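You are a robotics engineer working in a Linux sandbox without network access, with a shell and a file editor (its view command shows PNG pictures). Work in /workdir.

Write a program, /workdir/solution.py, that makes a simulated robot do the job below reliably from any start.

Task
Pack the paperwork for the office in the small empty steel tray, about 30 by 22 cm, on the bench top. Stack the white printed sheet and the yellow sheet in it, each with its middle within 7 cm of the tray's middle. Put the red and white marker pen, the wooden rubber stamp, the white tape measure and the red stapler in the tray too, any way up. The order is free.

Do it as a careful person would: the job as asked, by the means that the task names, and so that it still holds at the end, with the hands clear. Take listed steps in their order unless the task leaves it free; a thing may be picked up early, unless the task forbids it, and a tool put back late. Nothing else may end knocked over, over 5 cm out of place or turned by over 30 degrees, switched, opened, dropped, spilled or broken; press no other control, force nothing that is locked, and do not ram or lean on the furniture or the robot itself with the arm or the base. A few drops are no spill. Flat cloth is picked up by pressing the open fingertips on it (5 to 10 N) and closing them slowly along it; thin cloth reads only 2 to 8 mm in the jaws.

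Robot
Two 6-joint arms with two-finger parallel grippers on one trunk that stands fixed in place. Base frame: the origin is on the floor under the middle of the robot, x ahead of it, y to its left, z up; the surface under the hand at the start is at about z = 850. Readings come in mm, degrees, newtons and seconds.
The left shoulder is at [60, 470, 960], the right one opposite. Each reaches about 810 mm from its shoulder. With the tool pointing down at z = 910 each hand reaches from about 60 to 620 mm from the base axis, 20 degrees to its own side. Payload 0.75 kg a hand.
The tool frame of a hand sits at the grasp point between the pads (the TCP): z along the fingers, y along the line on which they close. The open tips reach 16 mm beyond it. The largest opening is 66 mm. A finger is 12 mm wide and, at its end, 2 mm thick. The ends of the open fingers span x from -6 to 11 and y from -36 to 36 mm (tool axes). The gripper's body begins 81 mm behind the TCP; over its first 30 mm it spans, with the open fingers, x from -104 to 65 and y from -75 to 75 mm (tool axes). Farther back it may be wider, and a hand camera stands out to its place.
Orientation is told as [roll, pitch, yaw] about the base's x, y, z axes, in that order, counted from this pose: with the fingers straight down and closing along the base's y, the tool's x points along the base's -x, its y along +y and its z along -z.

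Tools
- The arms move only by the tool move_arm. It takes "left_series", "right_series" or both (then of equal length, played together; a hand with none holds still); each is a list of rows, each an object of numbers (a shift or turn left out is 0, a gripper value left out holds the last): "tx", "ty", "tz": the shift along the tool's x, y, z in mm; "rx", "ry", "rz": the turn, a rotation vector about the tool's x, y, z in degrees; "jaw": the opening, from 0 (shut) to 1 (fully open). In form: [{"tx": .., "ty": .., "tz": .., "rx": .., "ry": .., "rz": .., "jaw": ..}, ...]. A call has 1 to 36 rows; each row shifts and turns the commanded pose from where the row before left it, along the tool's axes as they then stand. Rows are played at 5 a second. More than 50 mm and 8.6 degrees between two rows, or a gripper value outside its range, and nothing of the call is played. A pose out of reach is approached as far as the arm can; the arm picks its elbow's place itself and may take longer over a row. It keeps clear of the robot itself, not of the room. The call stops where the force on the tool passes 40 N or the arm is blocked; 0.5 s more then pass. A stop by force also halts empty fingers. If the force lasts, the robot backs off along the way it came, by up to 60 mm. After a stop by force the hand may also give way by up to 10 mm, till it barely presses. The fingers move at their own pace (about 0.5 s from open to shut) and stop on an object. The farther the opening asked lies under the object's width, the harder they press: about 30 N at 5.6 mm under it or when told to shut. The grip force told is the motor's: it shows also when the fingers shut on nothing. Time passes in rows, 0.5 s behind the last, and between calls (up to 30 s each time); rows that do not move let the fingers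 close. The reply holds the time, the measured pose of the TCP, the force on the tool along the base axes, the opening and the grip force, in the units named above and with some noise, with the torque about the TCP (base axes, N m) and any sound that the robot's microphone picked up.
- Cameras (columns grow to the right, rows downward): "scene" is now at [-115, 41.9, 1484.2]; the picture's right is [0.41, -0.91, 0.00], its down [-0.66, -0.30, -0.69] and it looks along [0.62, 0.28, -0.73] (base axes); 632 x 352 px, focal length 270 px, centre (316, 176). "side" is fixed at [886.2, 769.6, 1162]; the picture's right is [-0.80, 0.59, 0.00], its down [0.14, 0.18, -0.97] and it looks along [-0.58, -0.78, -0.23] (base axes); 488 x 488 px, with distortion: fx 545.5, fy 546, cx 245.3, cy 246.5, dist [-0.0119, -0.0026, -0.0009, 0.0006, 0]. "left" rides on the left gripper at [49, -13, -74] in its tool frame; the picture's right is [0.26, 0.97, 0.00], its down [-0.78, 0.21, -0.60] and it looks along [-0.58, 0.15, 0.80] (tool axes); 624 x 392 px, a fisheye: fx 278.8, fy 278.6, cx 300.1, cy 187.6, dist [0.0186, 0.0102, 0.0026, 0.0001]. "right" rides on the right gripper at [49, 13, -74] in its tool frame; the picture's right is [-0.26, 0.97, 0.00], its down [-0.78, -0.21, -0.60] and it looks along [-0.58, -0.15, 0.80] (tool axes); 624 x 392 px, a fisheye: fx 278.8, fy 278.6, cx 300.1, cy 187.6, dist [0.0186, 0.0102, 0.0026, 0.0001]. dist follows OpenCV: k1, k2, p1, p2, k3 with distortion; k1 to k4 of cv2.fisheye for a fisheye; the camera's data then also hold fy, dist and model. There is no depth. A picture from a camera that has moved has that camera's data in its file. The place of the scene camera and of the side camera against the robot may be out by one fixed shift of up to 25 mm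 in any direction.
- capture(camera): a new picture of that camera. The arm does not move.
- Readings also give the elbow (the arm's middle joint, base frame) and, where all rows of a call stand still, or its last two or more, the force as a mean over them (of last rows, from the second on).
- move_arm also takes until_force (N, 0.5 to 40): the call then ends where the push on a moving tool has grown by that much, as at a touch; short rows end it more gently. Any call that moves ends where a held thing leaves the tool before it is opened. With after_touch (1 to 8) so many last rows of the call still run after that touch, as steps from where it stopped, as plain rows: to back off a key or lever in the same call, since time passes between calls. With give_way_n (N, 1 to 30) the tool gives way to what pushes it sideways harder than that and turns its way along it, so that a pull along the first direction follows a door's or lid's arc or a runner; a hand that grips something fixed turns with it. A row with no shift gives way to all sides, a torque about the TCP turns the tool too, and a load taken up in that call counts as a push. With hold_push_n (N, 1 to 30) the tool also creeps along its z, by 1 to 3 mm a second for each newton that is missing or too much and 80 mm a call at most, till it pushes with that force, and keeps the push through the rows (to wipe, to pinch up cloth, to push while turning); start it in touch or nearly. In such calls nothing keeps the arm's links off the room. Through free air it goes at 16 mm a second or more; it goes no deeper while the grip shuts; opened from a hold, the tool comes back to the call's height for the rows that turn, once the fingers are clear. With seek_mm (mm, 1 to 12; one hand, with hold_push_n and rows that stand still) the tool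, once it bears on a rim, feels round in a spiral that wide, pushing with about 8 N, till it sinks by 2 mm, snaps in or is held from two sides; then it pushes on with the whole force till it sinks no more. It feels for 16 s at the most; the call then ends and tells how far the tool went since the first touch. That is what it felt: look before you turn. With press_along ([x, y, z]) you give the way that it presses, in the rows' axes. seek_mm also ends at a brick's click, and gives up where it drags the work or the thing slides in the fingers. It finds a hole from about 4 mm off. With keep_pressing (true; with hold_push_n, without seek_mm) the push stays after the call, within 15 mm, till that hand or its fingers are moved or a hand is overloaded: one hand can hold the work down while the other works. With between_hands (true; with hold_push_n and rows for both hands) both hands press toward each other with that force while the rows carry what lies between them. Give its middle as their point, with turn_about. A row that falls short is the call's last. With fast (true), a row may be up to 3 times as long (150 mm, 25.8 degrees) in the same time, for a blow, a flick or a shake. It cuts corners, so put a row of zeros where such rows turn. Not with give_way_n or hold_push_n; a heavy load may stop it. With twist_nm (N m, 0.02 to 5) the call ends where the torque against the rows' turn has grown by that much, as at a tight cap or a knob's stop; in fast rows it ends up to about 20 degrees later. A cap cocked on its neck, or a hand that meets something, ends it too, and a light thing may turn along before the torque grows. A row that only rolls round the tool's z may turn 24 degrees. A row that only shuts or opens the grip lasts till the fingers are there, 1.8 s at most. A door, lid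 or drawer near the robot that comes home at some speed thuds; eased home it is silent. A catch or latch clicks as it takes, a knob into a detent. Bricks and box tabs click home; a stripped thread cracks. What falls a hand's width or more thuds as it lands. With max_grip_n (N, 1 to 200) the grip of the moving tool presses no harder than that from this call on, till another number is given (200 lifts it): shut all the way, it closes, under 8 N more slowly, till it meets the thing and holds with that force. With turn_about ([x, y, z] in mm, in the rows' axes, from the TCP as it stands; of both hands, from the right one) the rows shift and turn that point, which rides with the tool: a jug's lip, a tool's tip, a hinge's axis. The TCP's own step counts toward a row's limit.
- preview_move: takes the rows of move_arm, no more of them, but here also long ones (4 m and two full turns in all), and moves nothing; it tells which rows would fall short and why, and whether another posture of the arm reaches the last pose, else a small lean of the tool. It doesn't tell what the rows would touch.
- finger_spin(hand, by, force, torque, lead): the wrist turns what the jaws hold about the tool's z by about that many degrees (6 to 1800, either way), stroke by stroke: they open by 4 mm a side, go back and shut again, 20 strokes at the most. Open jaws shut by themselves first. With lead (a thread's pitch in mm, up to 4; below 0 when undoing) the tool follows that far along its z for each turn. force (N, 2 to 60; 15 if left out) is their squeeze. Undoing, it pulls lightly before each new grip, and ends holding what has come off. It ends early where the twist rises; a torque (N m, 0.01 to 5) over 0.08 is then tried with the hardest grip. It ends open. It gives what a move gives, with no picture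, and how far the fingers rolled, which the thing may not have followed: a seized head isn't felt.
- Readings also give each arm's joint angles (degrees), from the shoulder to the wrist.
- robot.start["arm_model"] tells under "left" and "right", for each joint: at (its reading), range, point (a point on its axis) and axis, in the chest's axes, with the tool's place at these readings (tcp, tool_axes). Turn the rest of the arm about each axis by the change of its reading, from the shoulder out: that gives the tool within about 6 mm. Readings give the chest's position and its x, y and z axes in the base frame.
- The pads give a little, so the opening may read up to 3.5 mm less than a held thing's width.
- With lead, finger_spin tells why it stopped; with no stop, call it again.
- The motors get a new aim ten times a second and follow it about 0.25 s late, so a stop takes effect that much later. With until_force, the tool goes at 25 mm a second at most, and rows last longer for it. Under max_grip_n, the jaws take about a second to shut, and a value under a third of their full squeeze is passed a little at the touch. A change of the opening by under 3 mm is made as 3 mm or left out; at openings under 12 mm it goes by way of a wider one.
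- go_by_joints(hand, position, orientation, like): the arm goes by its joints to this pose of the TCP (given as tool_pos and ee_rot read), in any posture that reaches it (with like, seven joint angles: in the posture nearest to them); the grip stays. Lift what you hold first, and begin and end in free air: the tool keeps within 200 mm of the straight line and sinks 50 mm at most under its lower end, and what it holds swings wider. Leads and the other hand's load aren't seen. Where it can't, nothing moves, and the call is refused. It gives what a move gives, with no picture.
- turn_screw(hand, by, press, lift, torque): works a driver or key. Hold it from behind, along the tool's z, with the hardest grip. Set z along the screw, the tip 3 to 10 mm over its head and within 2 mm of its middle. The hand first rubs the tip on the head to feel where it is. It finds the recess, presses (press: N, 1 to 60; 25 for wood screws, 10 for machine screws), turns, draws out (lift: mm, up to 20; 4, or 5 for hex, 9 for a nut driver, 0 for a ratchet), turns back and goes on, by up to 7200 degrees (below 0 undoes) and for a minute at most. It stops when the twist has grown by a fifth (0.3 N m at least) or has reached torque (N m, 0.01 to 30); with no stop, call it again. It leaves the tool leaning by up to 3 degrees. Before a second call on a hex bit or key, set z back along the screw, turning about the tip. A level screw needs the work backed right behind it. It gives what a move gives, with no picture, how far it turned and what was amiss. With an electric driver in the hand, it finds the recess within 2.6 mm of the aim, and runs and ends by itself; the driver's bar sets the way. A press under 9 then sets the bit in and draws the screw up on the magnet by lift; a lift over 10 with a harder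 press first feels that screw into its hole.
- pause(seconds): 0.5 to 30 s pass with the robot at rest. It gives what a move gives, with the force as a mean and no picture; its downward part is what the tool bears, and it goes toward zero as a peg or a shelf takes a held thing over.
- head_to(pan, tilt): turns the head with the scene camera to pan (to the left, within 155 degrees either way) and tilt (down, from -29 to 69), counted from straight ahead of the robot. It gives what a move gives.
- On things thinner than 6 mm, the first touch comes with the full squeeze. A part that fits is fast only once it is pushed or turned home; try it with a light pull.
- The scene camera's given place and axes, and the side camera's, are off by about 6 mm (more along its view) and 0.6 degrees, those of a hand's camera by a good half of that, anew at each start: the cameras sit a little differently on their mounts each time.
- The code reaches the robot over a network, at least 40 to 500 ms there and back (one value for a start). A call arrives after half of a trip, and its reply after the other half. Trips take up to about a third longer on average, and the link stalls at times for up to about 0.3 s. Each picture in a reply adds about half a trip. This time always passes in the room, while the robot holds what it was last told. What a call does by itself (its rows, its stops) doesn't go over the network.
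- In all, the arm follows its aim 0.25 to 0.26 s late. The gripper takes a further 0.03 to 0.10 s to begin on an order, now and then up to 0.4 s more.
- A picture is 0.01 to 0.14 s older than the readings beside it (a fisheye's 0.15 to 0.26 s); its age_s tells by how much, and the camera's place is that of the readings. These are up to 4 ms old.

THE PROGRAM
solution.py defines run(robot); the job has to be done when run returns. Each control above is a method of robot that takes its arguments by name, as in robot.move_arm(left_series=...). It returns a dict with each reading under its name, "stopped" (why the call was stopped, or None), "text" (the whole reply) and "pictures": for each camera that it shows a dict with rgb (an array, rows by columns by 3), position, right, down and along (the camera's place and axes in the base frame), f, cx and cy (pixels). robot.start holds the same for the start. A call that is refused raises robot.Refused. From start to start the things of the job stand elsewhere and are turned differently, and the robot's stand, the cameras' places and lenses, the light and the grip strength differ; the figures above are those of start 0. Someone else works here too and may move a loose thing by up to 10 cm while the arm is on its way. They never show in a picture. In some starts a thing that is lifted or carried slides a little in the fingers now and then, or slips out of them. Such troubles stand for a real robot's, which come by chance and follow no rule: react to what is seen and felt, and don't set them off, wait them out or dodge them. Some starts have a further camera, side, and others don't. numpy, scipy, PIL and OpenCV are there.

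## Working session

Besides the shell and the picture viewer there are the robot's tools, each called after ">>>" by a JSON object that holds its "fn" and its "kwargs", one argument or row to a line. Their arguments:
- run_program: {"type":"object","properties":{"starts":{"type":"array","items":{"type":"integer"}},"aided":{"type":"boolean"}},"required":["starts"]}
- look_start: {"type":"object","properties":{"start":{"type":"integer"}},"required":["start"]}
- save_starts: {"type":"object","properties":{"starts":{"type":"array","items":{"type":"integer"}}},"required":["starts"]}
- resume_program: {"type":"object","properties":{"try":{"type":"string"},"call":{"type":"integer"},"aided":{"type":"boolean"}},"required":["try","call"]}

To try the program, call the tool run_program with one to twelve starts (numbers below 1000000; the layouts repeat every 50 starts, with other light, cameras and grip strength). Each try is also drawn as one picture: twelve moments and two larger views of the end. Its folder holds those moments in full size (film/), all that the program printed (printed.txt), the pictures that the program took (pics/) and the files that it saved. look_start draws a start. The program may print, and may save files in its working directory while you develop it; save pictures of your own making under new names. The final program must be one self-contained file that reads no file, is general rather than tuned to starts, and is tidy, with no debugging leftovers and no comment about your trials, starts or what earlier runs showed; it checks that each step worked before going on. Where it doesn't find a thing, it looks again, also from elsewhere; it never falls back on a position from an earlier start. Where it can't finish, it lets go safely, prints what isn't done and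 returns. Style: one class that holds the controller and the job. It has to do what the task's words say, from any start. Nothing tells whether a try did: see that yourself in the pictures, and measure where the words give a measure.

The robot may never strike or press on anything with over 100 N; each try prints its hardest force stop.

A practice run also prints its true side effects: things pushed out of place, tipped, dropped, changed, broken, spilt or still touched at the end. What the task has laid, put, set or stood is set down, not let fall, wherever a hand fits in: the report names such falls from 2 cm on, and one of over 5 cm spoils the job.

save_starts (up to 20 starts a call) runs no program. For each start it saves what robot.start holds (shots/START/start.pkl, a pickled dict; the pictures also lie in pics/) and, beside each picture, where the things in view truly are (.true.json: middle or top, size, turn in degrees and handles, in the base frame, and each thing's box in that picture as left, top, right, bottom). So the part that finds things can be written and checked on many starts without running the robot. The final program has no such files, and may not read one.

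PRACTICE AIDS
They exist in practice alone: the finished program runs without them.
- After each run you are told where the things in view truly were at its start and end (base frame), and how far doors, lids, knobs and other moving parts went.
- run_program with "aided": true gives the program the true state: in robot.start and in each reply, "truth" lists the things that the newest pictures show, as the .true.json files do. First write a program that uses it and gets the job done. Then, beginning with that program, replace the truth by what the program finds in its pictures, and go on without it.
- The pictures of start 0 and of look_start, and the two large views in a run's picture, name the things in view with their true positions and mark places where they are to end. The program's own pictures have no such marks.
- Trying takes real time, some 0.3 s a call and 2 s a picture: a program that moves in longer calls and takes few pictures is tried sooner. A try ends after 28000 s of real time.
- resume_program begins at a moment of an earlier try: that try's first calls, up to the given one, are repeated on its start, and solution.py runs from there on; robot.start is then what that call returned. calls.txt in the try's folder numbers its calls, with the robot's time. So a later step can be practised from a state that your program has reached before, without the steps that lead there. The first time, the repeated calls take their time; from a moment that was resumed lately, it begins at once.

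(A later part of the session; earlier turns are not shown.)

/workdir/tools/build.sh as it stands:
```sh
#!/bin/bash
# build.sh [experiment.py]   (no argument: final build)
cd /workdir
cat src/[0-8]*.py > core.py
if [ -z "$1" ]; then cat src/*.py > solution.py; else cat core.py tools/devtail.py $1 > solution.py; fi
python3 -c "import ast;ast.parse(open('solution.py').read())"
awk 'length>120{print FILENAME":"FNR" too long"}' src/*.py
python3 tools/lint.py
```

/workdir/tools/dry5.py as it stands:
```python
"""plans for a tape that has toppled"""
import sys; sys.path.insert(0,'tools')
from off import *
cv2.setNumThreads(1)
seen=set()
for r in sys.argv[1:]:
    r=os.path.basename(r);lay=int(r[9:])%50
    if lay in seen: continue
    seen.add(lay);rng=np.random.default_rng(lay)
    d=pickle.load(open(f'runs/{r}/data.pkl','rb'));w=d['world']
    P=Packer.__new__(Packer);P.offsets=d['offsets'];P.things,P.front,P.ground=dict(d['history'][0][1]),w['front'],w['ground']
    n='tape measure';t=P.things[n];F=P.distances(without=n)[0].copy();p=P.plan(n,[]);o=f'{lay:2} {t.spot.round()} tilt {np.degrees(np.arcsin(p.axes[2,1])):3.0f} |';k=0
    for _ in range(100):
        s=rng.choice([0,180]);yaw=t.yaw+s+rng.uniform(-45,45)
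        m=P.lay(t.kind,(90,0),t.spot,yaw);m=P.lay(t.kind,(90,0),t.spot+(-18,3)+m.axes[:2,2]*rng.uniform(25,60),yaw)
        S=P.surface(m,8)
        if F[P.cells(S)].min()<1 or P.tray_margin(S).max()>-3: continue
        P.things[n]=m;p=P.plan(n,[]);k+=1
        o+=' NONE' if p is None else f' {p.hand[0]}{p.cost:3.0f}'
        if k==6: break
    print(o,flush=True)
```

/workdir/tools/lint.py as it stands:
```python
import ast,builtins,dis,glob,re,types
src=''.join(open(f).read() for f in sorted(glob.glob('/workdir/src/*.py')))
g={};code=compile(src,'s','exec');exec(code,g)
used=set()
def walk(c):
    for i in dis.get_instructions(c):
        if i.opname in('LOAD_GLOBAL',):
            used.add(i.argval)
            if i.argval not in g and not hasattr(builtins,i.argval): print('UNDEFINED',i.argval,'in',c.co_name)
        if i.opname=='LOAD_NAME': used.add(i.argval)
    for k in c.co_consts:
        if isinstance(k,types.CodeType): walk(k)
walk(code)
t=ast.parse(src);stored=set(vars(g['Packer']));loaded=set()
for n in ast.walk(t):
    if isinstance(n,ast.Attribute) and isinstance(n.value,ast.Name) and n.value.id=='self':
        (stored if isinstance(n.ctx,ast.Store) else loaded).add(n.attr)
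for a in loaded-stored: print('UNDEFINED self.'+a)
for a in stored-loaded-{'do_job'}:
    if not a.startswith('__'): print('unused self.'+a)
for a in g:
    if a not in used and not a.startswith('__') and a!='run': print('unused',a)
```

```bash
cd /workdir && tools/build.sh && wc -l solution.py && grep -n "truth\|open(\|pickle" solution.py; cat tools/devtail.py
```

```text
1207 solution.py

import pickle, time
np.set_printoptions(precision=2,suppress=True,linewidth=200)
class Tap:
    def __init__(s,robot):
        s.r=robot;s.start=robot.start;s.Refused=robot.Refused;s.truth={};s.n=0;s.busy=None;s.upd(robot.start)
    def upd(s,o):
        t=o.get('truth') or []
        for x in (t['things'] if isinstance(t,dict) else t): 
            b=s.truth.get(x['name']);s.truth[x['name']]=x
            if b and 'centre' in x and x['name'] not in('stapler arm','mould of fresh concrete','concrete cube',s.busy) and not x['name'].startswith('goal') and np.linalg.norm(np.subtract(x['centre'],b['centre']))>7:
                open('log.txt','a').write(f"   >> call {s.n+1} MOVED {x['name']} {b['centre']} -> {x['centre']} yaw {b.get('yaw')} -> {x.get('yaw')} tilt {x.get('tilt')}\n")
    def __getattr__(s,k):
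        def f(**a):
            o=getattr(s.r,k)(**a);s.upd(o);s.n+=1
            ex={a:b for a,b in o.items() if b and not a.startswith(('left','right','chest','head')) and a not in('t','text','pictures','truth','taken','stops so far') and not a.startswith('stopped ')}
            if ex: open('log.txt','a').write(f'   !! call {s.n} {k} {ex}\n')
            return o
        return f
PEEK=False
NAMES={'tray':'sample tray','white sheet':'cube test sheet','yellow sheet':'delivery note','stapler':'stapler','tape measure':'tape measure','stamp':'rubber stamp','marker':'marker pen'}
class Dev(Packer):
    def __init__(s,robot):
        s.all=[];s.history=[];s.moves=[];super().__init__(Tap(robot));s.truth=s.robot.truth
    def note(s,*a):
        with open('log.txt','a') as f: print(f"[{s.robot.n} {s.reply['t']:.0f}s v{len(s.all)-1}]",*[round(float(x),2) if isinstance(x,(float,np.floating)) else x for x in a],file=f)
    def look(s,c):
        for u in s.all[:-36]+s.all[29:-6]:
            if not getattr(s,'stock',0): vars(u).pop('colours',None);vars(u).pop('light',None)
        v=super().look(c);v.truth=dict(s.truth);v.reply={k:x for k,x in s.reply.items() if k not in('pictures','truth','text')};v.index=len(s.all);s.all.append(v);return v
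    def state(s,h,tag=''):
        p,R=s.pose(h);g,G=s.forward(h,s.goal[h])
        s.note(tag,h,'at',p.round(1),'err',(p-g).round(1),s.untwist(R@G.T).round(1),'dq',s.joints(h)-s.goal[h],'F',s.reply[h+'_contact_force'],'w',s.opening(h),s.reply[h+'_grip_force'])
    def told(s,name,m):
        if m is None: return None
        o=f'{m.spot.round(0)} yaw {m.yaw:.0f} att {m.attitude[0]} score {m.score:.2f}'
        t=s.truth.get(NAMES[name])
        if t: o+=f" | truth d {(m.spot-t['centre'][:2]).round(0)} z {t['centre'][2]} yaw {t.get('yaw')} tilt {t.get('tilt')}"+(f" open {t['lies_open']} top {t['top_z']}" if 'lies_open' in t else '')
        return o
    def calibrate(s,views):
        r=super().calibrate(views);s.note('calibrated' if r else 'CALIBRATION False',s.offsets);return r
    def take_stock(s):
        s.stock=1;super().take_stock();s.stock=0;s.snapshot()
        for u in s.all: vars(u).pop('colours',None);vars(u).pop('light',None)
    def spot_in(s,name,*a):
        m=super().spot_in(name,*a);s.note('spot',name,name in s.things,s.told(name,s.things.get(name,m)));return m
    def tint(s,t,v):
        r=super().tint(t,v);s.note('tint',t.kind,t.score,r);return r
    def confirm(s,name,v):
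        t=s.things[name];r=super().confirm(name,v)
        if not r or name!='tray': s.note('confirm' if name!='tray' else 'check',name,r,s.told(name,s.fits[-2]),'shift',s.fits[-2].spot-t.spot,s.fits[-1].spot-t.spot)
        return r
    def fit(s,*a,**k):
        m=super().fit(*a,**k);s.fits=getattr(s,'fits',[])[-1:]+[m];return m
    def off_centre(s,t,v):
        r=super().off_centre(t,v)
        if r>10: s.note('off centre',r,r<30)
        return r
    def tray_moved(s,v):
        r=super().tray_moved(v)
        if r: s.note('TRAY MOVED',s.told('tray',s.things['tray']))
        return r
    def plan(s,name,*a):
        s.history.append((s.robot.n,dict(s.things)));t=time.process_time();p=super().plan(name,*a)
        if p: s.note('PLAN',name,p.hand,p.lean,p.cost,p.in_tray,p.end_spot.round(),round(p.turn),f'{time.process_time()-t:.0f}s')
        else: s.note('NOPLAN',name)
        return p
    def lower_to(s,h,*a):
        r=super().lower_to(h,*a);s.state(h,f'down {r}');return r
    def take(s,p):
        r=super().take(p);s.state(p.hand,f'held {r}');return r
    def haul(s,p):
        super().haul(p);s.state(p.hand,'hauled')
    def lift(s,p):
        s.robot.busy=NAMES[p.name];r=super().lift(p);s.state(p.hand,f'lifted {r}');return r
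    def deliver(s,p):
        r=super().deliver(p)
        if not r: s.state(p.hand,'delivered False')
        return r
    def let_go(s,p):
        super().let_go(p);s.robot.busy=None
    def play(s,h,rows):
        cmd=s.inverse(h,*s.aim[h])[0];q0=s.read_joints(h);ok=super().play(h,rows)
        s.moves.append((s.robot.n,h,len(rows),cmd,q0,s.read_joints(h),s.reply[h+'_contact_force'],ok,s.robot.busy,s.aim[h],s.read_pose(h),s.reply['text']));return ok
    def snapshot(s):
        s.world=dict(things=dict(s.things),front=s.front,ground=s.ground,offsets=dict(s.offsets))
    def dump(s):
        keep=('camera','rgb','focal','centre','fisheye','given','joints','place','axes','truth','reply','index')
        for i in range(0,len(s.all),40): pickle.dump([{k:getattr(v,k) for k in keep} for v in s.all[i:i+40]],open(f'views{i//40}.pkl','wb'))
        pickle.dump(dict(offsets=s.offsets,mount=s.mount,history=s.history+[(s.robot.n,s.things)],moves=s.moves,world=getattr(s,'world',None)),open('data.pkl','wb'))
def run(robot):
    d=Dev(robot)
    try: experiment(d)
    finally: d.dump()
```

>>> {"fn": "run_program", "kwargs": {
  "starts": [150,151,152,153]
}}

```text
start 150: the program ran to its end; ended at 372 s after 182 calls; force stops 0; side effects: none; picture: runs/049_start150/film.png
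truly, at the start (base frame, mm): cube test sheet middle [360.0, -40.0, 850.0], its own corners [[443.0, 58.0, 850.0], [295.0, 71.0, 850.0], [277.0, -138.0, 850.0], [425.0, -151.0, 850.0]], 100% lying open; sample tray middle [390.0, 200.0, 872.0], turned 0.0 degrees; delivery note middle [360.0, 440.0, 850.0], its own corners [[421.0, 553.0, 850.0], [274.0, 535.0, 850.0], [299.0, 327.0, 850.0], [446.0, 345.0, 850.0]], 100% lying open; marker pen middle [537.0, -186.0, 859.0], turned -43.0 degrees; rubber stamp middle [254.0, -65.0, 889.0], turned -82.0 degrees; stapler middle [551.0, -12.0, 866.0], turned 137.0 degrees; tape measure middle [591.0, 243.0, 883.0], turned -91.0 degrees; stapler arm middle [550.0, -11.0, 891.0], turned to -0.0 degrees (shut 0.0, open 9.0)
truly, at the end (base frame, mm): cube test sheet middle [389.0, 205.0, 855.0], its own corners [[302.0, 295.0, 854.0], [274.0, 150.0, 854.0], [482.0, 117.0, 854.0], [501.0, 264.0, 854.0]], 100% lying open; sample tray middle [390.0, 200.0, 872.0], turned 0.0 degrees; delivery note middle [389.0, 197.0, 859.0], its own corners [[485.0, 132.0, 854.0], [470.0, 280.0, 855.0], [292.0, 261.0, 868.0], [306.0, 115.0, 855.0]], 87% lying open; marker pen middle [280.0, 173.0, 864.0], turned 90.0 degrees; rubber stamp middle [501.0, 198.0, 893.0], turned -93.0 degrees; stapler middle [407.0, 166.0, 871.0], turned 149.0 degrees; tape measure middle [455.0, 236.0, 888.0], turned -92.0 degrees; probe thermometer middle [290.0, -620.0, 860.0], turned -90.0 degrees; cover meter middle [400.0, -681.0, 893.0], turned -90.0 degrees; mould of fresh concrete middle [590.0, -500.0, 906.0], turned -90.0 degrees; mould of fresh concrete middle [590.0, -670.0, 906.0], turned -90.0 degrees; rebound hammer middle [650.0, 470.0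, 877.0], turned -90.0 degrees; concrete cube middle [350.0, -850.0, 900.0], turned -90.0 degrees; stapler arm middle [406.0, 166.0, 896.0], turned to -0.0 degrees (shut 0.0, open 9.0); bench scale tare button middle [694.0, -360.0, 914.0], slid to -0.0 (shut 0.0, open 2.0); duster middle [365.0, 865.0, 863.0], its own corners [[427.0, 937.0, 852.0], [438.0, 862.0, 856.0], [282.0, 823.0, 851.0], [316.0, 918.0, 851.0]], 36% lying open
truly, parts that move: stapler arm turns from 0 (shut) to 9 (open) degrees: -0 at the start, -0 to -0 on the way, -0 at the end; rebound hammer plunger slides from 0 (shut) to 60 (open) mm: -0 at the start, -0 to -0 on the way, -0 at the end; bench scale tare button slides from 0 (shut) to 2 (open) mm: -0 at the start, -0 to -0 on the way, -0 at the end; ultrasonic pulse tester sliding probe slides from 0 (shut) to 46 (open) mm: 0 at the start, 0 to 0 on the way, 0 at the end; ultrasonic pulse tester power switch turns from 0 (shut) to 60 (open) degrees: 0 at the start, 0 to 0 on the way, 0 at the end; ultrasonic pulse tester pulse button slides from 0 (shut) to 4 (open) mm: -0 at the start, -0 to -0 on the way, -0 at the end; cube height gauge jaw slides from 0 (shut) to 80 (open) mm: 0.3 at the start, 0.3 to 0.3 on the way, 0.3 at the end; tag printer print button slides from 0 (shut) to 4 (open) mm: -0 at the start, -0 to -0 on the way, -0 at the end
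Everything is in the tray.

start 151: the program ran to its end; ended at 396 s after 192 calls; force stops 2, the hardest at 40 N; side effects: none; picture: runs/049_start151/film.png
truly, at the start (base frame, mm): cube test sheet middle [360.0, -40.0, 850.0], its own corners [[443.0, 58.0, 850.0], [295.0, 71.0, 850.0], [277.0, -138.0, 850.0], [425.0, -151.0, 850.0]], 100% lying open; sample tray middle [390.0, 200.0, 872.0], turned 0.0 degrees; delivery note middle [360.0, 440.0, 850.0], its own corners [[421.0, 553.0, 850.0], [274.0, 535.0, 850.0], [299.0, 327.0, 850.0], [446.0, 345.0, 850.0]], 100% lying open; marker pen middle [416.0, -230.0, 859.0], turned -136.0 degrees; rubber stamp middle [287.0, -229.0, 889.0], turned 79.0 degrees; stapler middle [607.0, -15.0, 866.0], turned -90.0 degrees; tape measure middle [552.0, 370.0, 883.0], turned 42.0 degrees; stapler arm middle [607.0, -17.0, 891.0], turned to -0.0 degrees (shut 0.0, open 9.0); rebound hammer plunger middle [650.0, 317.0, 875.0], slid to -0.0 (shut 0.0, open 60.0); mould oil pot middle [680.0, 180.0, 872.0], turned -90.0 degrees
truly, at the end (base frame, mm): cube test sheet middle [392.0, 202.0, 856.0], its own corners [[306.0, 292.0, 854.0], [279.0, 147.0, 854.0], [483.0, 114.0, 858.0], [501.0, 261.0, 854.0]], 99% lying open; sample tray middle [390.0, 200.0, 872.0], turned 0.0 degrees; delivery note middle [397.0, 202.0, 859.0], its own corners [[499.0, 144.0, 855.0], [471.0, 290.0, 854.0], [300.0, 264.0, 869.0], [317.0, 117.0, 861.0]], 88% lying open; marker pen middle [277.0, 180.0, 862.0], turned -92.0 degrees; rubber stamp middle [492.0, 188.0, 893.0], turned -180.0 degrees; stapler middle [376.0, 218.0, 873.0], turned -93.0 degrees; tape measure middle [462.0, 243.0, 888.0],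 turned 31.0 degrees; probe thermometer middle [290.0, -620.0, 860.0], turned -90.0 degrees; cover meter middle [400.0, -681.0, 893.0], turned -90.0 degrees; mould of fresh concrete middle [590.0, -500.0, 906.0], turned -90.0 degrees; mould of fresh concrete middle [590.0, -670.0, 906.0], turned -90.0 degrees; stapler arm middle [372.0, 216.0, 898.0], turned to -0.0 degrees (shut 0.0, open 9.0); rebound hammer middle [650.0, 470.0, 877.0], turned -90.0 degrees; concrete cube middle [350.0, -850.0, 900.0], turned -90.0 degrees; rebound hammer plunger middle [650.0, 317.0, 875.0], slid to -0.0 (shut 0.0, open 60.0); duster middle [365.0, 865.0, 863.0], its own corners [[427.0, 937.0, 852.0], [438.0, 862.0, 856.0], [282.0, 823.0, 851.0], [316.0, 918.0, 851.0]], 36% lying open
truly, parts that move: stapler arm turns from 0 (shut) to 9 (open) degrees: -0 at the start, -0 to -0 on the way, -0 at the end; rebound hammer plunger slides from 0 (shut) to 60 (open) mm: -0 at the start, -0 to -0 on the way, -0 at the end; bench scale tare button slides from 0 (shut) to 2 (open) mm: -0 at the start, -0 to -0 on the way, -0 at the end; ultrasonic pulse tester sliding probe slides from 0 (shut) to 46 (open) mm: 0 at the start, 0 to 0 on the way, 0 at the end; ultrasonic pulse tester power switch turns from 0 (shut) to 60 (open) degrees: 0 at the start, 0 to 0 on the way, 0 at the end; ultrasonic pulse tester pulse button slides from 0 (shut) to 4 (open) mm: -0 at the start, -0 to -0 on the way, -0 at the end; cube height gauge jaw slides from 0 (shut) to 80 (open) mm: 0.3 at the start, 0.3 to 0.3 on the way, 0.3 at the end; tag printer print button slides from 0 (shut) to 4 (open) mm: -0 at the start, -0 to -0 on the way, -0 at the end
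Everything is in the tray.

start 152: the program ran to its end; ended at 380 s after 185 calls; force stops 0; side effects: none; picture: runs/049_start152/film.png
truly, at the start (base frame, mm): cube test sheet middle [360.0, -40.0, 850.0], its own corners [[443.0, 58.0, 850.0], [295.0, 71.0, 850.0], [277.0, -138.0, 850.0], [425.0, -151.0, 850.0]], 100% lying open; sample tray middle [390.0, 200.0, 872.0], turned 0.0 degrees; delivery note middle [360.0, 440.0, 850.0], its own corners [[421.0, 553.0, 850.0], [274.0, 535.0, 850.0], [299.0, 327.0, 850.0], [446.0, 345.0, 850.0]], 100% lying open; marker pen middle [473.0, -265.0, 859.0], turned -47.0 degrees; rubber stamp middle [289.0, -179.0, 889.0], turned -1.0 degrees; stapler middle [530.0, -99.0, 866.0], turned -174.0 degrees; tape measure middle [596.0, 212.0, 883.0], turned 100.0 degrees; stapler arm middle [529.0, -99.0, 891.0], turned to -0.0 degrees (shut 0.0, open 9.0); rebound hammer plunger middle [650.0, 317.0, 875.0], slid to -0.0 (shut 0.0, open 60.0); mould oil pot middle [680.0, 180.0, 872.0], turned -90.0 degrees
truly, at the end (base frame, mm): cube test sheet middle [397.0, 200.0, 856.0], its own corners [[323.0, 297.0, 855.0], [286.0, 154.0, 854.0], [467.0, 101.0, 854.0], [512.0, 242.0, 855.0]], 95% lying open; sample tray middle [390.0, 200.0, 872.0], turned 0.0 degrees; delivery note middle [394.0, 200.0, 861.0], its own corners [[486.0, 127.0, 854.0], [481.0, 275.0, 854.0], [311.0, 279.0, 855.0], [300.0, 131.0, 854.0]], 87% lying open; marker pen middle [298.0, 185.0, 862.0], turned -90.0 degrees; rubber stamp middle [486.0, 168.0, 893.0], turned 55.0 degrees; stapler middle [351.0, 190.0, 871.0], turned -91.0 degrees; tape measure middle [458.0, 241.0, 888.0], turned 105.0 degrees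; probe thermometer middle [290.0, -620.0, 860.0], turned -90.0 degrees; cover meter middle [400.0, -681.0, 893.0], turned -90.0 degrees; mould of fresh concrete middle [590.0, -500.0, 906.0], turned -90.0 degrees; mould of fresh concrete middle [590.0, -670.0, 906.0], turned -90.0 degrees; rebound hammer middle [650.0, 470.0, 877.0], turned -90.0 degrees; stapler arm middle [351.0, 189.0, 896.0], turned to -0.0 degrees (shut 0.0, open 9.0); concrete cube middle [350.0, -850.0, 900.0], turned -90.0 degrees; duster middle [365.0, 865.0, 863.0], its own corners [[427.0, 937.0, 852.0], [438.0, 862.0, 856.0], [282.0, 823.0, 851.0], [316.0, 918.0, 851.0]], 36% lying open; rebound hammer plunger middle [650.0, 317.0, 875.0], slid to -0.0 (shut 0.0, open 60.0)
truly, parts that move: stapler arm turns from 0 (shut) to 9 (open) degrees: -0 at the start, -0 to -0 on the way, -0 at the end; rebound hammer plunger slides from 0 (shut) to 60 (open) mm: -0 at the start, -0 to -0 on the way, -0 at the end; bench scale tare button slides from 0 (shut) to 2 (open) mm: -0 at the start, -0 to -0 on the way, -0 at the end; ultrasonic pulse tester sliding probe slides from 0 (shut) to 46 (open) mm: 0 at the start, 0 to 0 on the way, 0 at the end; ultrasonic pulse tester power switch turns from 0 (shut) to 60 (open) degrees: 0 at the start, 0 to 0 on the way, 0 at the end; ultrasonic pulse tester pulse button slides from 0 (shut) to 4 (open) mm: -0 at the start, -0 to -0 on the way, -0 at the end; cube height gauge jaw slides from 0 (shut) to 80 (open) mm: 0.3 at the start, 0.3 to 0.3 on the way, 0.3 at the end; tag printer print button slides from 0 (shut) to 4 (open) mm: -0 at the start, -0 to -0 on the way, -0 at the end
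Everything is in the tray.

start 153: the program ran to its end; ended at 426 s after 186 calls; force stops 0; side effects: none; picture: runs/049_start153/film.png
truly, at the start (base frame, mm): cube test sheet middle [360.0, -90.0, 850.0], its own corners [[443.0, 8.0, 850.0], [295.0, 21.0, 850.0], [277.0, -188.0, 850.0], [425.0, -201.0, 850.0]], 100% lying open; sample tray middle [390.0, 150.0, 872.0], turned 0.0 degrees; delivery note middle [360.0, 390.0, 850.0], its own corners [[421.0, 503.0, 850.0], [274.0, 485.0, 850.0], [299.0, 277.0, 850.0], [446.0, 295.0, 850.0]], 100% lying open; marker pen middle [507.0, -277.0, 859.0], turned -117.0 degrees; rubber stamp middle [263.0, -362.0, 889.0], turned -67.0 degrees; stapler middle [523.0, -141.0, 866.0], turned -10.0 degrees; tape measure middle [490.0, 330.0, 883.0], turned 55.0 degrees; stapler arm middle [524.0, -141.0, 891.0], turned to -0.0 degrees (shut 0.0, open 9.0)
truly, at the end (base frame, mm): cube test sheet middle [361.0, 146.0, 857.0], its own corners [[271.0, 233.0, 855.0], [252.0, 86.0, 854.0], [454.0, 61.0, 854.0], [471.0, 208.0, 854.0]], 99% lying open; sample tray middle [390.0, 150.0, 872.0], turned 0.0 degrees; delivery note middle [383.0, 144.0, 859.0], its own corners [[476.0, 75.0, 854.0], [468.0, 222.0, 855.0], [291.0, 215.0, 871.0], [295.0, 67.0, 867.0]], 87% lying open; marker pen middle [266.0, 135.0, 862.0], turned -83.0 degrees; rubber stamp middle [488.0, 79.0, 893.0], turned -13.0 degrees; stapler middle [377.0, 134.0, 873.0], turned 76.0 degrees; tape measure middle [453.0, 173.0, 888.0], turned 31.0 degrees; probe thermometer middle [290.0, -670.0, 860.0], turned -90.0 degrees; mould of fresh concrete middle [590.0, -550.0, 906.0], turned -90.0 degrees; cover meter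 middle [400.0, -731.0, 893.0], turned -90.0 degrees; mould of fresh concrete middle [590.0, -720.0, 906.0], turned -90.0 degrees; rebound hammer middle [650.0, 420.0, 877.0], turned -90.0 degrees; duster middle [365.0, 815.0, 863.0], its own corners [[426.0, 887.0, 852.0], [437.0, 812.0, 856.0], [282.0, 773.0, 851.0], [316.0, 868.0, 851.0]], 36% lying open; bench scale tare button middle [694.0, -410.0, 914.0], slid to -0.0 (shut 0.0, open 2.0); stapler arm middle [379.0, 135.0, 898.0], turned to -0.0 degrees (shut 0.0, open 9.0); concrete cube middle [350.0, -900.0, 900.0], turned -90.0 degrees
truly, parts that move: stapler arm turns from 0 (shut) to 9 (open) degrees: -0 at the start, -0 to -0 on the way, -0 at the end; rebound hammer plunger slides from 0 (shut) to 60 (open) mm: -0 at the start, -0 to -0 on the way, -0 at the end; bench scale tare button slides from 0 (shut) to 2 (open) mm: -0 at the start, -0 to -0 on the way, -0 at the end; ultrasonic pulse tester sliding probe slides from 0 (shut) to 46 (open) mm: 0 at the start, 0 to 0 on the way, 0 at the end; ultrasonic pulse tester power switch turns from 0 (shut) to 60 (open) degrees: 0 at the start, 0 to 0 on the way, 0 at the end; ultrasonic pulse tester pulse button slides from 0 (shut) to 4 (open) mm: -0 at the start, -0 to -0 on the way, -0 at the end; cube height gauge jaw slides from 0 (shut) to 80 (open) mm: 0.3 at the start, 0.3 to 0.3 on the way, 0.3 at the end; tag printer print button slides from 0 (shut) to 4 (open) mm: -0 at the start, -0 to -0 on the way, -0 at the end
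Everything is in the tray.
```

View /workdir/runs/049_start153/film.png

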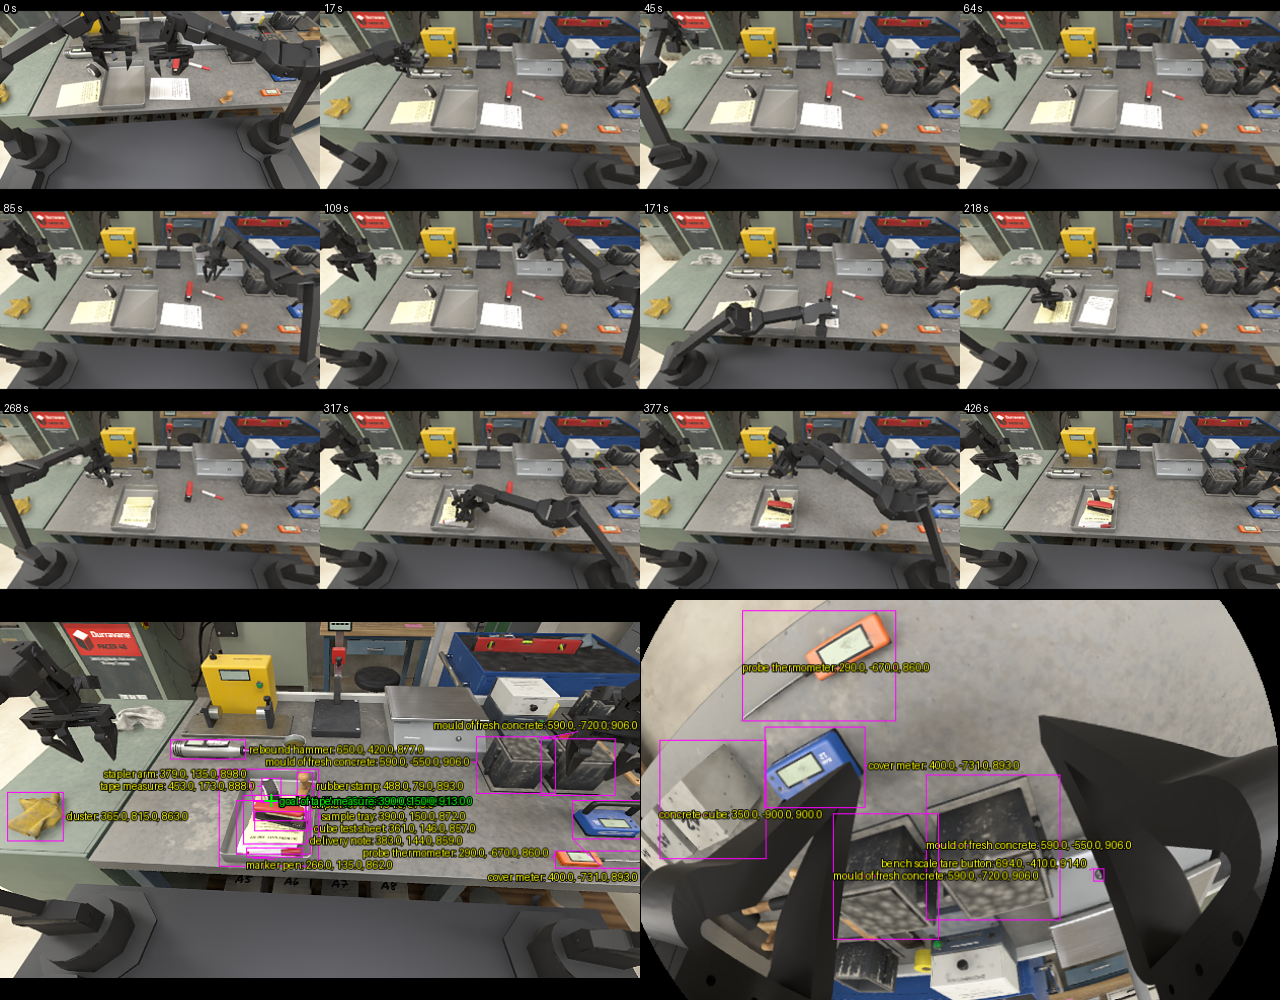

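```bash
cd /workdir && cp solution.py exp/final_049.py && cat src/20_camera.py src/30_find.py
```

```text
    # ------------------------------------------------------------------ cameras

    @staticmethod
    def picture_axes(picture):
        return Rotation.from_matrix(np.array([picture["right"], picture["down"], picture["along"]]).T).as_matrix()

    def look(self, camera):
        """Takes a picture and returns it as a view with its calibrated camera pose."""
        picture = self.robot.capture(camera=camera)["pictures"][camera]
        view = SimpleNamespace(
            camera=camera, rgb=np.ascontiguousarray(picture["rgb"], np.uint8),
            focal=np.array([picture["f"], picture.get("fy", picture["f"])]),
            centre=np.array([picture["cx"], picture["cy"]]) - PIXEL_SHIFT,
            fisheye=picture["dist"] if picture.get("model") == "fisheye" else None,
            given=(np.array(picture["position"], float), self.picture_axes(picture)),
            joints=self.read_joints(camera) if camera in HANDS else None)
        view.place, view.axes = self.camera_pose(view, self.offsets.get(camera), np.zeros(6))
        view.clear = self.clear_pixels(view, self.reply.get(camera + "_width"))
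        return view

    def camera_pose(self, view, offsets, slack):
        """Where a view was taken, given joint offsets (6), mount errors (6) and a slack of its own (6)."""
        place, axes = view.given
        if view.camera in HANDS:
            tool, tool_axes = self.forward(view.camera, view.joints + offsets[:6])
            mount, mount_axes = self.mount[view.camera]
            place, axes = tool + tool_axes @ mount, tool_axes @ mount_axes
        return place + axes @ (offsets[6:9] + slack[:3]), axes @ self.twist(offsets[9:] + slack[3:])

    @staticmethod
    def project(view, points):
        """Pixel coordinates of points."""
        local = (np.asarray(points, np.float32) - view.place.astype(np.float32)) @ view.axes.astype(np.float32)
        if view.fisheye is None:
            scale = 1 / np.maximum(local[..., 2], 1)
        else:
            radius = np.hypot(local[..., 0], local[..., 1]) + 1e-6
            angle = np.arctan2(radius, local[..., 2])
            square = angle * angle
            k1, k2, k3, k4 = map(float, view.fisheye)
            scale = angle * (1 + square * (k1 + square * (k2 + square * (k3 + square * k4)))) / radius
        return local[..., :2] * scale[..., None] * view.focal.astype(np.float32) + view.centre.astype(np.float32)

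    @staticmethod
    def sample(image, pixels):
        """The image's values at a two-dimensional array of pixel coordinates; zero outside."""
        return cv2.remap(image, np.ascontiguousarray(pixels, np.float32), None, cv2.INTER_LINEAR)

    @staticmethod
    def grid(height):
        """The cells of the map of the bench, as points at one height."""
        x, y = np.meshgrid(*(MAP_ORIGIN[k] + CELL * np.arange(MAP_SHAPE[k]) for k in range(2)), indexing="ij")
        return np.stack([x, y, np.full_like(x, height)], -1).astype(np.float32)

    def clear_pixels(self, view, opening):
        """The pixels that show neither the fingers nor the black corners of a fisheye picture."""
        clear = np.ones(view.rgb.shape[:2], np.uint8)
        if view.camera in HANDS:
            rows, columns = np.indices(clear.shape)
            clear *= np.hypot(columns - view.centre[0], rows - view.centre[1]) < 1.1 * view.focal[0]
            place, axes = self.forward(view.camera, view.joints + self.offsets[view.camera][:6])
            finger = np.r_[FINGER, FINGER[-4:] - (0, 0, 35)] + (0, opening / 2, 0)
            for side, first in product((1, -1), (0, 4, 8)):
                corners = finger[first:first + 8] * (1, side, 1)
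                outline = self.project(view, place + ((corners + corners[:, None]) / 2).reshape(-1, 3) @ axes.T)
                cv2.fillConvexPoly(clear, cv2.convexHull(outline.astype(np.int32)), 0)
        return cv2.erode(clear, np.ones((13, 13)))

    # ------------------------------------------------------------------ calibration

    def bench_texture(self, view):
        """The view laid on the bench top, with its contrast evened out, and where it is usable."""
        points = self.grid(BENCH)
        pixels, rays = self.project(view, points), points - view.place
        grey = np.log(cv2.cvtColor(view.rgb, cv2.COLOR_RGB2GRAY).astype(np.float32) + 8)
        grey = self.sample(cv2.GaussianBlur(grey, (0, 0), 0.6), pixels)
        band = cv2.GaussianBlur(grey, (0, 0), 1) - cv2.GaussianBlur(grey, (0, 0), 3)
        band /= np.sqrt(cv2.GaussianBlur(band * band, (0, 0), 4) + 1e-4)
        steep = np.hypot(rays[..., 0], rays[..., 1]) < -1.6 * rays[..., 2]
        usable = cv2.erode(self.sample(view.clear, pixels) * steep, np.ones((9, 9)))
        return band * usable, usable

    @staticmethod
    def match_patches(first, second, search, half=14, spacing=14):
        """Pairs of map cells at which two bench textures show the same spot."""
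        shared = cv2.erode(first[1] & second[1], np.ones((2 * half + 1, 2 * half + 1)), borderValue=0)
        padded = np.pad(second[0], search)
        pairs = []
        for i, j in np.argwhere(shared[::spacing, ::spacing]) * spacing:
            patch = first[0][i - half:i + half + 1, j - half:j + half + 1]
            area = padded[i - half:i + half + 2 * search + 1, j - half:j + half + 2 * search + 1]
            score = cv2.matchTemplate(area, patch, cv2.TM_CCOEFF_NORMED)
            u, v = np.unravel_index(score.argmax(), score.shape)
            peak = score[u, v]
            if peak < 0.55 or min(u, v) == 0 or max(u, v) == 2 * search:
                continue
            du, dv = (0.5 * (a - b) / (a + b - 2 * peak - 1e-6)
                      for a, b in (score[[u - 1, u + 1], v], score[u, [v - 1, v + 1]]))
            score[max(u - 2, 0):u + 3, max(v - 2, 0):v + 3] = 0
            if score.max() < peak - 0.15:
                pairs.append([[i, j], [i + u + du - search, j + v + dv - search]])
        return np.reshape(pairs, (-1, 2, 2))

    def calibrate(self, views):
        """Finds the joint offsets and camera errors under which all views agree on the bench's texture."""
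        slack = np.zeros((len(views), 6))
        for search in (26, 6):
            textures = [self.bench_texture(view) for view in views]
            owners, rays = [], []
            for pair in combinations(range(len(views)), 2):
                cells = self.match_patches(textures[pair[0]], textures[pair[1]], search)
                points = np.insert(cells * CELL + MAP_ORIGIN, 2, BENCH, axis=2)
                owners += [pair] * len(cells)
                rays += list(np.stack([(points[:, k] - views[n].place) @ views[n].axes for k, n in enumerate(pair)], 1))
            if len(owners) < 30:
                return False
            misses = self.adjust(views, slack, np.array(owners), np.array(rays))
            for view, own in zip(views, slack):
                view.place, view.axes = self.camera_pose(view, self.offsets[view.camera], own)
        return np.median(misses) < 2

    def adjust(self, views, slack, owners, rays):
        """Robust least squares on pairs of rays that should meet on the bench; returns by how much they miss."""
        cameras = list(self.offsets)
        spread = np.r_[np.ravel([OFFSET_SPREAD[camera in HANDS] for camera in cameras]),
                       np.tile(SLACK_SPREAD, len(views))]
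        columns = np.array([np.r_[12 * cameras.index(view.camera) + np.arange(12),
                                  12 * len(cameras) + 6 * n + np.arange(6)] for n, view in enumerate(views)])[owners]

        def hits(nudge):
            poses = [self.camera_pose(view, self.offsets[view.camera] + nudge[:12], own + nudge[12:])
                     for view, own in zip(views, slack)]
            places, axes = (np.array(part)[owners] for part in zip(*poses))
            ways = np.einsum("nkij,nkj->nki", axes, rays)
            return (places + ways * (BENCH - places[..., 2:]) / ways[..., 2:])[..., :2]

        for tolerance in (30, 15, 8, 4, 2, 1, 1, 1):
            spots = hits(np.zeros(18))
            errors = spots[:, 0] - spots[:, 1]
            misses = np.linalg.norm(errors, axis=1)
            slopes = np.zeros((len(owners), 2, len(spread)))
            for k, nudge in enumerate(np.eye(18) * 1e-3):
                change = (hits(nudge) - spots) * 1e3
                for end, sign in enumerate((1, -1)):
                    slopes[np.arange(len(owners)), :, columns[:, end, k]] += sign * change[:, end]
            weights = 1 / np.hypot(tolerance, misses)
            slopes = (slopes * weights[:, None, None]).reshape(-1, len(spread))
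            values = np.r_[np.ravel(list(self.offsets.values())), slack.ravel()]
            values -= np.linalg.solve(slopes.T @ slopes + np.diag(spread ** -2),
                                      slopes.T @ (errors * weights[:, None]).ravel() + values / spread ** 2)
            self.offsets = dict(zip(cameras, values[:12 * len(cameras)].reshape(-1, 12)))
            slack[:] = values[12 * len(cameras):].reshape(-1, 6)
        return misses

    def survey(self):
        """Looks over the whole bench with the head and with each hand."""
        for hand in HANDS:
            self.travel(hand, PARKED)
            self.set_opening(hand, FULL_OPENING)
        self.reply = self.robot.head_to(pan=3, tilt=48)
        views = [self.look("scene")]
        for hand, joints in product(HANDS, SURVEY):
            self.travel(hand, joints)
            views.append(self.look(hand))
        return views

    def look_around(self, spot):
        """Three views of a spot from above, with the nearer hand."""
        hand = HANDS[int(spot[1] < 0)]
        target = np.r_[spot, BENCH] - SHOULDER[hand]
        reach, heading = np.hypot(*target[:2]), np.degrees(np.arctan2(target[1], target[0]))
        views = []
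        for aside, back, roll in ((-50, 40, -125), (0, 110, 0), (50, 40, 125))[::1 if self.goal[hand][5] < 0 else -1]:
            wrist = self.turn("z", heading) @ (np.clip(reach - back, 200, 505), aside, 285)
            x, y, z = target - wrist
            pan, tilt = np.degrees(np.arctan2((y, np.hypot(x, y)), (x, z)))
            axes = self.turn("z", pan) @ self.turn("y", tilt)
            joints = self.inverse(hand, SHOULDER[hand] + wrist + axes[:, 2] * HAND_LENGTH, axes)[0]
            self.travel(hand, np.clip(np.r_[joints[:5], roll], JOINT_LOW, JOINT_HIGH))
            views.append(self.look(hand))
        return views

    # ------------------------------------------------------------------ finding things

    def colours(self, view):
        """For each colour of the models, how strongly each pixel shows it, judged against the grey of the bench."""
        if not hasattr(view, "colours"):
            logs = np.log(view.rgb.astype(np.float32) + 8)
            pixels = self.project(view, self.grid(BENCH)[50:280:4, ::4])
            samples = self.sample(logs, pixels)[self.sample(view.clear, pixels) > 0]
            red, green, blue = cv2.split(logs - np.median(samples if len(samples) else logs[view.clear > 0], 0))
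            light, redness, yellowness = (red + green + blue) / 3, red - green, green - blue
            slope = ndimage.gaussian_gradient_magnitude(light, 0.8)
            view.light = cv2.GaussianBlur(light, (0, 0), 0.7)
            strokes = cv2.morphologyEx(view.light, cv2.MORPH_BLACKHAT, np.ones((5, 5)))
            strokes *= view.light + strokes > 0.15
            disc = cv2.getStructuringElement(cv2.MORPH_ELLIPSE, (25, 25))
            blocks = cv2.morphologyEx(cv2.morphologyEx(strokes, cv2.MORPH_CLOSE, disc), cv2.MORPH_OPEN, disc)
            strengths = {
                "ink": blocks / 0.02 - 0.8,
                "yellow": cv2.blur(yellowness, (3, 3)) / 0.25,
                "red": (redness - abs(yellowness) - 0.15) / 0.3,
                "wood": np.min([redness - 0.03, yellowness - 0.08, 0.42 - redness, 0.62 - yellowness], 0) / 0.08,
                "dark": (1 - np.tanh(light / 0.35 + 1)) / 2 - np.maximum(redness - 0.15, 0) / 0.2,
                "white": (light + 0.1) / 0.6,
                "edge": cv2.GaussianBlur(slope / (slope + 0.05), (0, 0), 1)}
            view.colours = {colour: np.uint8(255 * np.clip(value, 0, 1)) for colour, value in strengths.items()}
        return view.colours

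    @lru_cache(maxsize=None)
    def shape(self, kind, spacing=None):
        """A thing's parts as colours and surface points: so far apart, or else just enough for their outlines."""
        parts = []
        for colour, rounded, middle, half, pitch in PARTS[kind]:
            rounded = np.array([axis in rounded for axis in "xyz"])
            counts = 2 + 3 * rounded if spacing is None else 2 + np.int32(np.multiply(half, 2 / spacing))
            points = np.array(list(product(*(np.linspace(-1, 1, count) for count in counts))))
            points = points[abs(points).max(1) == 1]
            if rounded.any():
                ring = points[:, rounded]
                points[:, rounded] *= (abs(ring).max(1) / (np.linalg.norm(ring, axis=1) + 1e-9))[:, None]
            parts.append((colour, middle + (points * half) @ self.turn("y", pitch).T))
        return parts

    def outline(self, kind, spacing=None):
        return np.concatenate([points for _, points in self.shape(kind, spacing)])

    def surface(self, thing, spacing=None):
        return thing.place + self.outline(thing.kind, spacing) @ thing.axes.T

    def lay(self, kind, attitude, spot=(0, 0), yaw=0.0):
        """A thing resting on the bench with its middle over a spot."""
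        axes = self.turn("y", attitude[1]) @ self.turn("x", attitude[0])
        points = self.outline(kind) @ axes.T
        foot = np.r_[(points.min(0) + points.max(0))[:2] / 2, min(points[:, 2].min(), 0)]
        parts = [(colour, points @ axes.T - foot) for colour, points in self.shape(kind)]
        radius = np.linalg.norm((points - foot)[:, :2], axis=1).max()
        return SimpleNamespace(
            kind=kind, attitude=attitude, spot=np.array(spot, float), yaw=yaw, parts=parts, score=0.0,
            place=np.r_[spot, BENCH] - self.turn("z", yaw) @ foot, axes=self.turn("z", yaw) @ axes,
            level=max(parts[0][1][:, 2].mean(), parts[0][1][:, 2].max() - 8), radius=radius, halo=max(6, radius / 10))

    def patterns(self, thing, yaws, eye, cell):
        """How a thing looks from an eye at each yaw, as part numbers drawn on the plane at the thing's level."""
        outlines, depths = [], []
        for _, points in thing.parts:
            rays = points @ self.turn("z", -yaws) - eye
            outlines.append((eye + rays * (thing.level - eye[2]) / np.minimum(rays[..., 2:], -30))[..., :2] / cell)
            depths.append(np.linalg.norm(rays.mean(1), axis=1))
        half = int(max(abs(outline).max() for outline in outlines) + thing.halo / cell) + 1
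        drawings = np.zeros((len(yaws), 2 * half + 1, 2 * half + 1), np.uint8)
        for n, drawing in enumerate(drawings):
            for k in np.argsort([-depth[n] for depth in depths]):
                hull = cv2.convexHull(np.int32(16 * (outlines[k][n, :, ::-1] + half)))
                cv2.fillConvexPoly(drawing, hull, 1 + int(k), shift=4)
        return half, drawings

    @staticmethod
    def coloured(thing, drawings, colour):
        return np.array([False] + [part[0] == colour for part in thing.parts])[drawings]

    @staticmethod
    def contrast(image, mask, clear, halo):
        """For each shift of a mask, how clearly it stands out from its halo (up to 1); and how much is in sight."""
        reach = 2 * round(halo) + 1
        ring = (cv2.dilate(np.uint8(mask), np.ones((reach, reach))) > mask) & clear
        inside = mask & clear
        if not ring.any() or not inside.any():
            return 0.0, 0.0
        kernel, image = np.float32(inside / inside.sum() - ring / ring.sum()) / 2, np.float32(image) / 255
        step, mean, square = (cv2.matchTemplate(values, weights, cv2.TM_CCORR)
                              for values, weights in ((image, kernel), (image, abs(kernel)), (image ** 2, abs(kernel))))
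        return step / np.sqrt(square - mean ** 2 + 0.01), min(ring.sum(), inside.sum())

    def share_in_sight(self, view, thing):
        pixels = self.project(view, self.surface(thing, 20)[None])
        return self.sample(view.clear, pixels).mean()

    def fit(self, thing, views, yaws, search, cell, leash=np.inf):
        """The thing shifted and turned so that it matches the views best; a shift by the leash costs a full score."""
        yaws, steps = thing.yaw + np.array(yaws, float), round(search / cell)
        scores, weights = np.zeros((len(yaws), 2 * steps + 1, 2 * steps + 1)), np.full(len(yaws), 150 / cell ** 2)
        for view in views:
            half, drawings = self.patterns(thing, yaws, view.place - np.r_[thing.spot, BENCH], cell)
            cells = (np.moveaxis(np.indices([2 * (half + steps) + 1] * 2), 0, -1) - half - steps) * cell + thing.spot
            pixels = self.project(view, np.insert(cells, 2, BENCH + thing.level, axis=2))
            clear = self.sample(view.clear, pixels)
            for colour in dict(thing.parts):
                image = self.sample(self.colours(view)[colour], pixels) * clear
                for n, mask in enumerate(self.coloured(thing, drawings, colour)):
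                    score, weight = self.contrast(image, mask, clear[steps:-steps, steps:-steps] > 0, thing.halo / cell)
                    scores[n] += weight * score
                    weights[n] += weight
        scores /= weights[:, None, None]
        scores -= (((np.indices(scores.shape[1:]) - steps) * cell / leash) ** 2).sum(0)
        n, i, j = np.unravel_index(scores.argmax(), scores.shape)
        best = self.lay(thing.kind, thing.attitude, thing.spot + (np.array([i, j]) - steps) * cell, yaws[n] % 360)
        best.score = scores[n, i, j]
        return best

    def refine(self, thing, views):
        turn, flips = np.degrees(1 / thing.radius), (0, 180) if thing.radius < 100 else (0,)
        thing = self.fit(thing, views, np.add.outer(flips, turn * np.arange(-9, 10, 3)).ravel(), 16, 2.0)
        return self.fit(thing, views, turn * np.arange(-2, 3), 3, 1.0)

    def best_views(self, thing, views):
        """The few views that show a thing nearest and most fully."""
        rays = np.array([view.place - thing.place for view in views])
        shares = np.array([self.share_in_sight(view, thing) for view in views])
        worth = shares ** 2 * rays[:, 2] ** 2 / np.linalg.norm(rays, axis=1) ** 3
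        return [views[n] for n in np.argsort(-worth)[:5] if shares[n] > 0.4]

    def guesses(self, thing, views, allowed, count):
        """The likeliest places of a thing, judged by its main colour in a mosaic of the views."""
        points, cell, colour = self.grid(BENCH + thing.level)[::2, ::2], 2 * CELL, thing.parts[0][0]
        mosaic, weights = np.zeros(points.shape[:2]), np.full(points.shape[:2], 1e-9)
        for view in views:
            pixels, rays = self.project(view, points), view.place - points
            weight = self.sample(view.clear, pixels) * (rays[..., 2] / np.linalg.norm(rays, axis=2)) ** 3
            mosaic += weight * self.sample(self.colours(view)[colour], pixels)
            weights += weight
        yaws = np.arange(0, 360, 15) if thing.radius < 100 else np.arange(0, 180, 3)
        half, drawings = self.patterns(thing, yaws, np.array([0, 0, 1e5]), cell)
        mosaic = np.pad(mosaic / weights, half)
        pieces = [drawings == k for k in (1, 2, 3, 4)] if colour == "edge" else [self.coloured(thing, drawings, colour)]
        scores = np.array([np.min([self.contrast(mosaic, mask, True, thing.halo / cell)[0] for mask in masks], 0)
                           for masks in zip(*pieces)])
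        best = np.where(allowed(points[..., :2]), scores.max(0), 0)
        for _ in range(count):
            i, j = np.unravel_index(best.argmax(), best.shape)
            if best[i, j] > 0.04:
                yield self.lay(thing.kind, thing.attitude, points[i, j, :2], yaws[scores[:, i, j].argmax()])
            best[np.linalg.norm(points - points[i, j], axis=2) < 45] = 0

    def tint(self, thing, views):
        """How yellow the yellowest parts of a thing are."""
        values = [0.0]
        for view in self.best_views(thing, views):
            pixels = self.project(view, self.surface(thing, 10)[None])
            values += list(self.sample(self.colours(view)["yellow"], pixels)[self.sample(view.clear, pixels) > 0])
        return np.percentile(values, 90) / 255

    @staticmethod
    def good(match, share=1.0):
        return match is not None and match.score > share * GOOD_MATCH[match.kind]

    def find(self, kind, views, allowed):
        """The best match for a thing among the spots that are allowed, or None."""
        matches = []
        for attitude in ATTITUDES[kind]:
            for guess in self.guesses(self.lay(kind, attitude), views, allowed, GUESSES[kind]):
                chosen = self.best_views(guess, views)
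                matches.append(self.fit(guess, chosen[:3], range(0, 360, 18), 39, 3.0) if guess.radius < 100 else guess)
        matches = sorted(matches, key=lambda match: -match.score)[:2]
        matches = [self.refine(match, self.best_views(match, views)) for match in matches]
        return max(matches, key=lambda match: match.score, default=None)
```

```bash
cd /workdir && ls -d runs/*start30 runs/*start80 runs/*start130 runs/*start180; nproc; ls runs/04[0-7]*/data.pkl | wc -l; cat tools/off.py | head -30; (timeout 560 python3 tools/dry5.py $(ls -d runs/04[0-7]*/data.pkl runs/039*/data.pkl | xargs -n1 dirname | grep -v "042_\|044_") 2>&1 | tail -45)
```

```text
runs/025_start30
runs/035_start80
runs/036_start80
runs/037_start130
runs/038_start130
runs/038_start80
runs/039_start130
runs/047_start180
runs/048_start180
2
38
"""offline: a Packer fed with saved views"""
import sys,pickle,os,importlib,time
sys.path.insert(0,'/workdir');sys.path.insert(0,'/workdir/tools')
os.system('cd /workdir; cat src/[0-8]*.py > core.tmp$$; mv core.tmp$$ core.py')
from lib import *
import core
from core import *
def off(run):
    d=pickle.load(open(f'/workdir/runs/{run}/data.pkl','rb'))
    if 'views' not in d:
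        import glob
        d['views']=sum([pickle.load(open(f,'rb')) for f in sorted(glob.glob(f'/workdir/runs/{run}/views*.pkl'))],[])
    P=Packer.__new__(Packer);P.offsets=d['offsets'];P.mount=d['mount'];P.note=lambda *a:None;P.data=d
    V=[SimpleNamespace(**v) for v in d['views']]
    for v in V: v.clear=P.clear_pixels(v,v.reply.get(v.camera+'_width'))
    return P,V
SETS=['006_start0','005_start1','005_start2']+[f'006_start{i}' for i in range(3,14)]
def virt(P,v,c,half=60,n=300,up=(0,0,1)):
    """pinhole crop aimed at c; returns image and projector"""
    c=np.array(c,float);z=c-v.place;D=np.linalg.norm(z);z/=D
    up=np.array(up,float)
    if abs(z@up)>0.98: up=np.array([1,0,0.])
    x=np.cross(z,up);x/=np.linalg.norm(x);y=np.cross(z,x)
    g=(np.arange(n)+.5-n/2)*2*half/n
    pts=c+g[None,:,None]*x+g[:,None,None]*y
    im=cv2.remap(v.rgb,P.project(v,pts),None,cv2.INTER_CUBIC)
    def pr(p):
        q=np.asarray(p,float)-v.place;s=D/(q@z)
        return np.stack([q@x*s,q@y*s],-1)*n/2/half+n/2-.5
    return im,pr
30 [518. 174.] tilt   0 |
 0 [594. 238.] tilt   0 | NONE NONE NONE NONE NONE NONE
 1 [548. 367.] tilt   0 | NONE l 35 l 38 l 42 l 32 l 32
 2 [602. 204.] tilt   0 | NONE NONE NONE NONE NONE NONE
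 3 [486. 333.] tilt   0 | l 35 NONE NONE l 52 NONE NONE
 4 [576. 190.] tilt   0 | NONE NONE NONE NONE NONE NONE
 5 [752. 213.] tilt  -8 |
 6 [572. 368.] tilt   0 | l 35 l 33 l 32 l 32 l 35 l 35
 7 [534. 354.] tilt   0 | l 38 l 32 l 58 l 33 l 35 NONE
 8 [561. 285.] tilt   0 | l 33 NONE l 35 l 33 NONE l 35
 9 [601. 224.] tilt   0 | NONE l 48 NONE NONE NONE l 51
11 [594. 192.] tilt   0 | NONE NONE NONE NONE NONE NONE
12 [638. 244.] tilt   8 | NONE NONE NONE NONE NONE NONE
13 [563. 213.] tilt   0 | NONE NONE NONE l 32 NONE l 35
14 [711. 306.] tilt   0 | NONE NONE NONE NONE NONE NONE
15 [679. 179.] tilt   8 | l 34 NONE NONE NONE NONE NONE
17 [522. 241.] tilt   0 | l 54 l 41 l 32 l 35 l 57 l 33
18 [590. 214.] tilt   0 | NONE NONE NONE NONE NONE NONE
19 [591. 262.] tilt   0 | NONE NONE NONE NONE NONE NONE
20 [587. 315.] tilt   0 | l 37 l 38 l 32 l 55 l 35 l 44
21 [640. 188.] tilt  16 | NONE NONE NONE NONE NONE NONE
22 [711. 260.] tilt  16 | NONE NONE NONE NONE NONE NONE
23 [595. 425.] tilt   0 | l 41 l 32 l 35 l 35 l 35 NONE
24 [541. 357.] tilt   0 | l 32 l 35 l 46 NONE l 32 NONE
25 [550. 226.] tilt   0 | l 42 l 54 l 32 l 57 NONE l 35
28 [591.  79.] tilt   0 | NONE NONE NONE NONE NONE NONE
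29 [538. 298.] tilt   0 | l 37 l 36 l 40 l 35 NONE l 35
31 [528. 373.] tilt   0 | l 35 l 32 l 35 l 32 l 35 l 38
32 [560. 377.] tilt   0 | l 32 l 58 l 35 l 32 l 46 NONE
33 [547. 324.] tilt   0 | NONE l 36 l 35 l 38 l 46 l 35
34 [697. 255.] tilt   0 | NONE NONE NONE NONE NONE NONE
35 [607. 238.] tilt   0 |
36 [711. 266.] tilt -16 | NONE NONE NONE
37 [565. 260.] tilt   0 | l 32 l 41 NONE l 35 l 51 l 35
```

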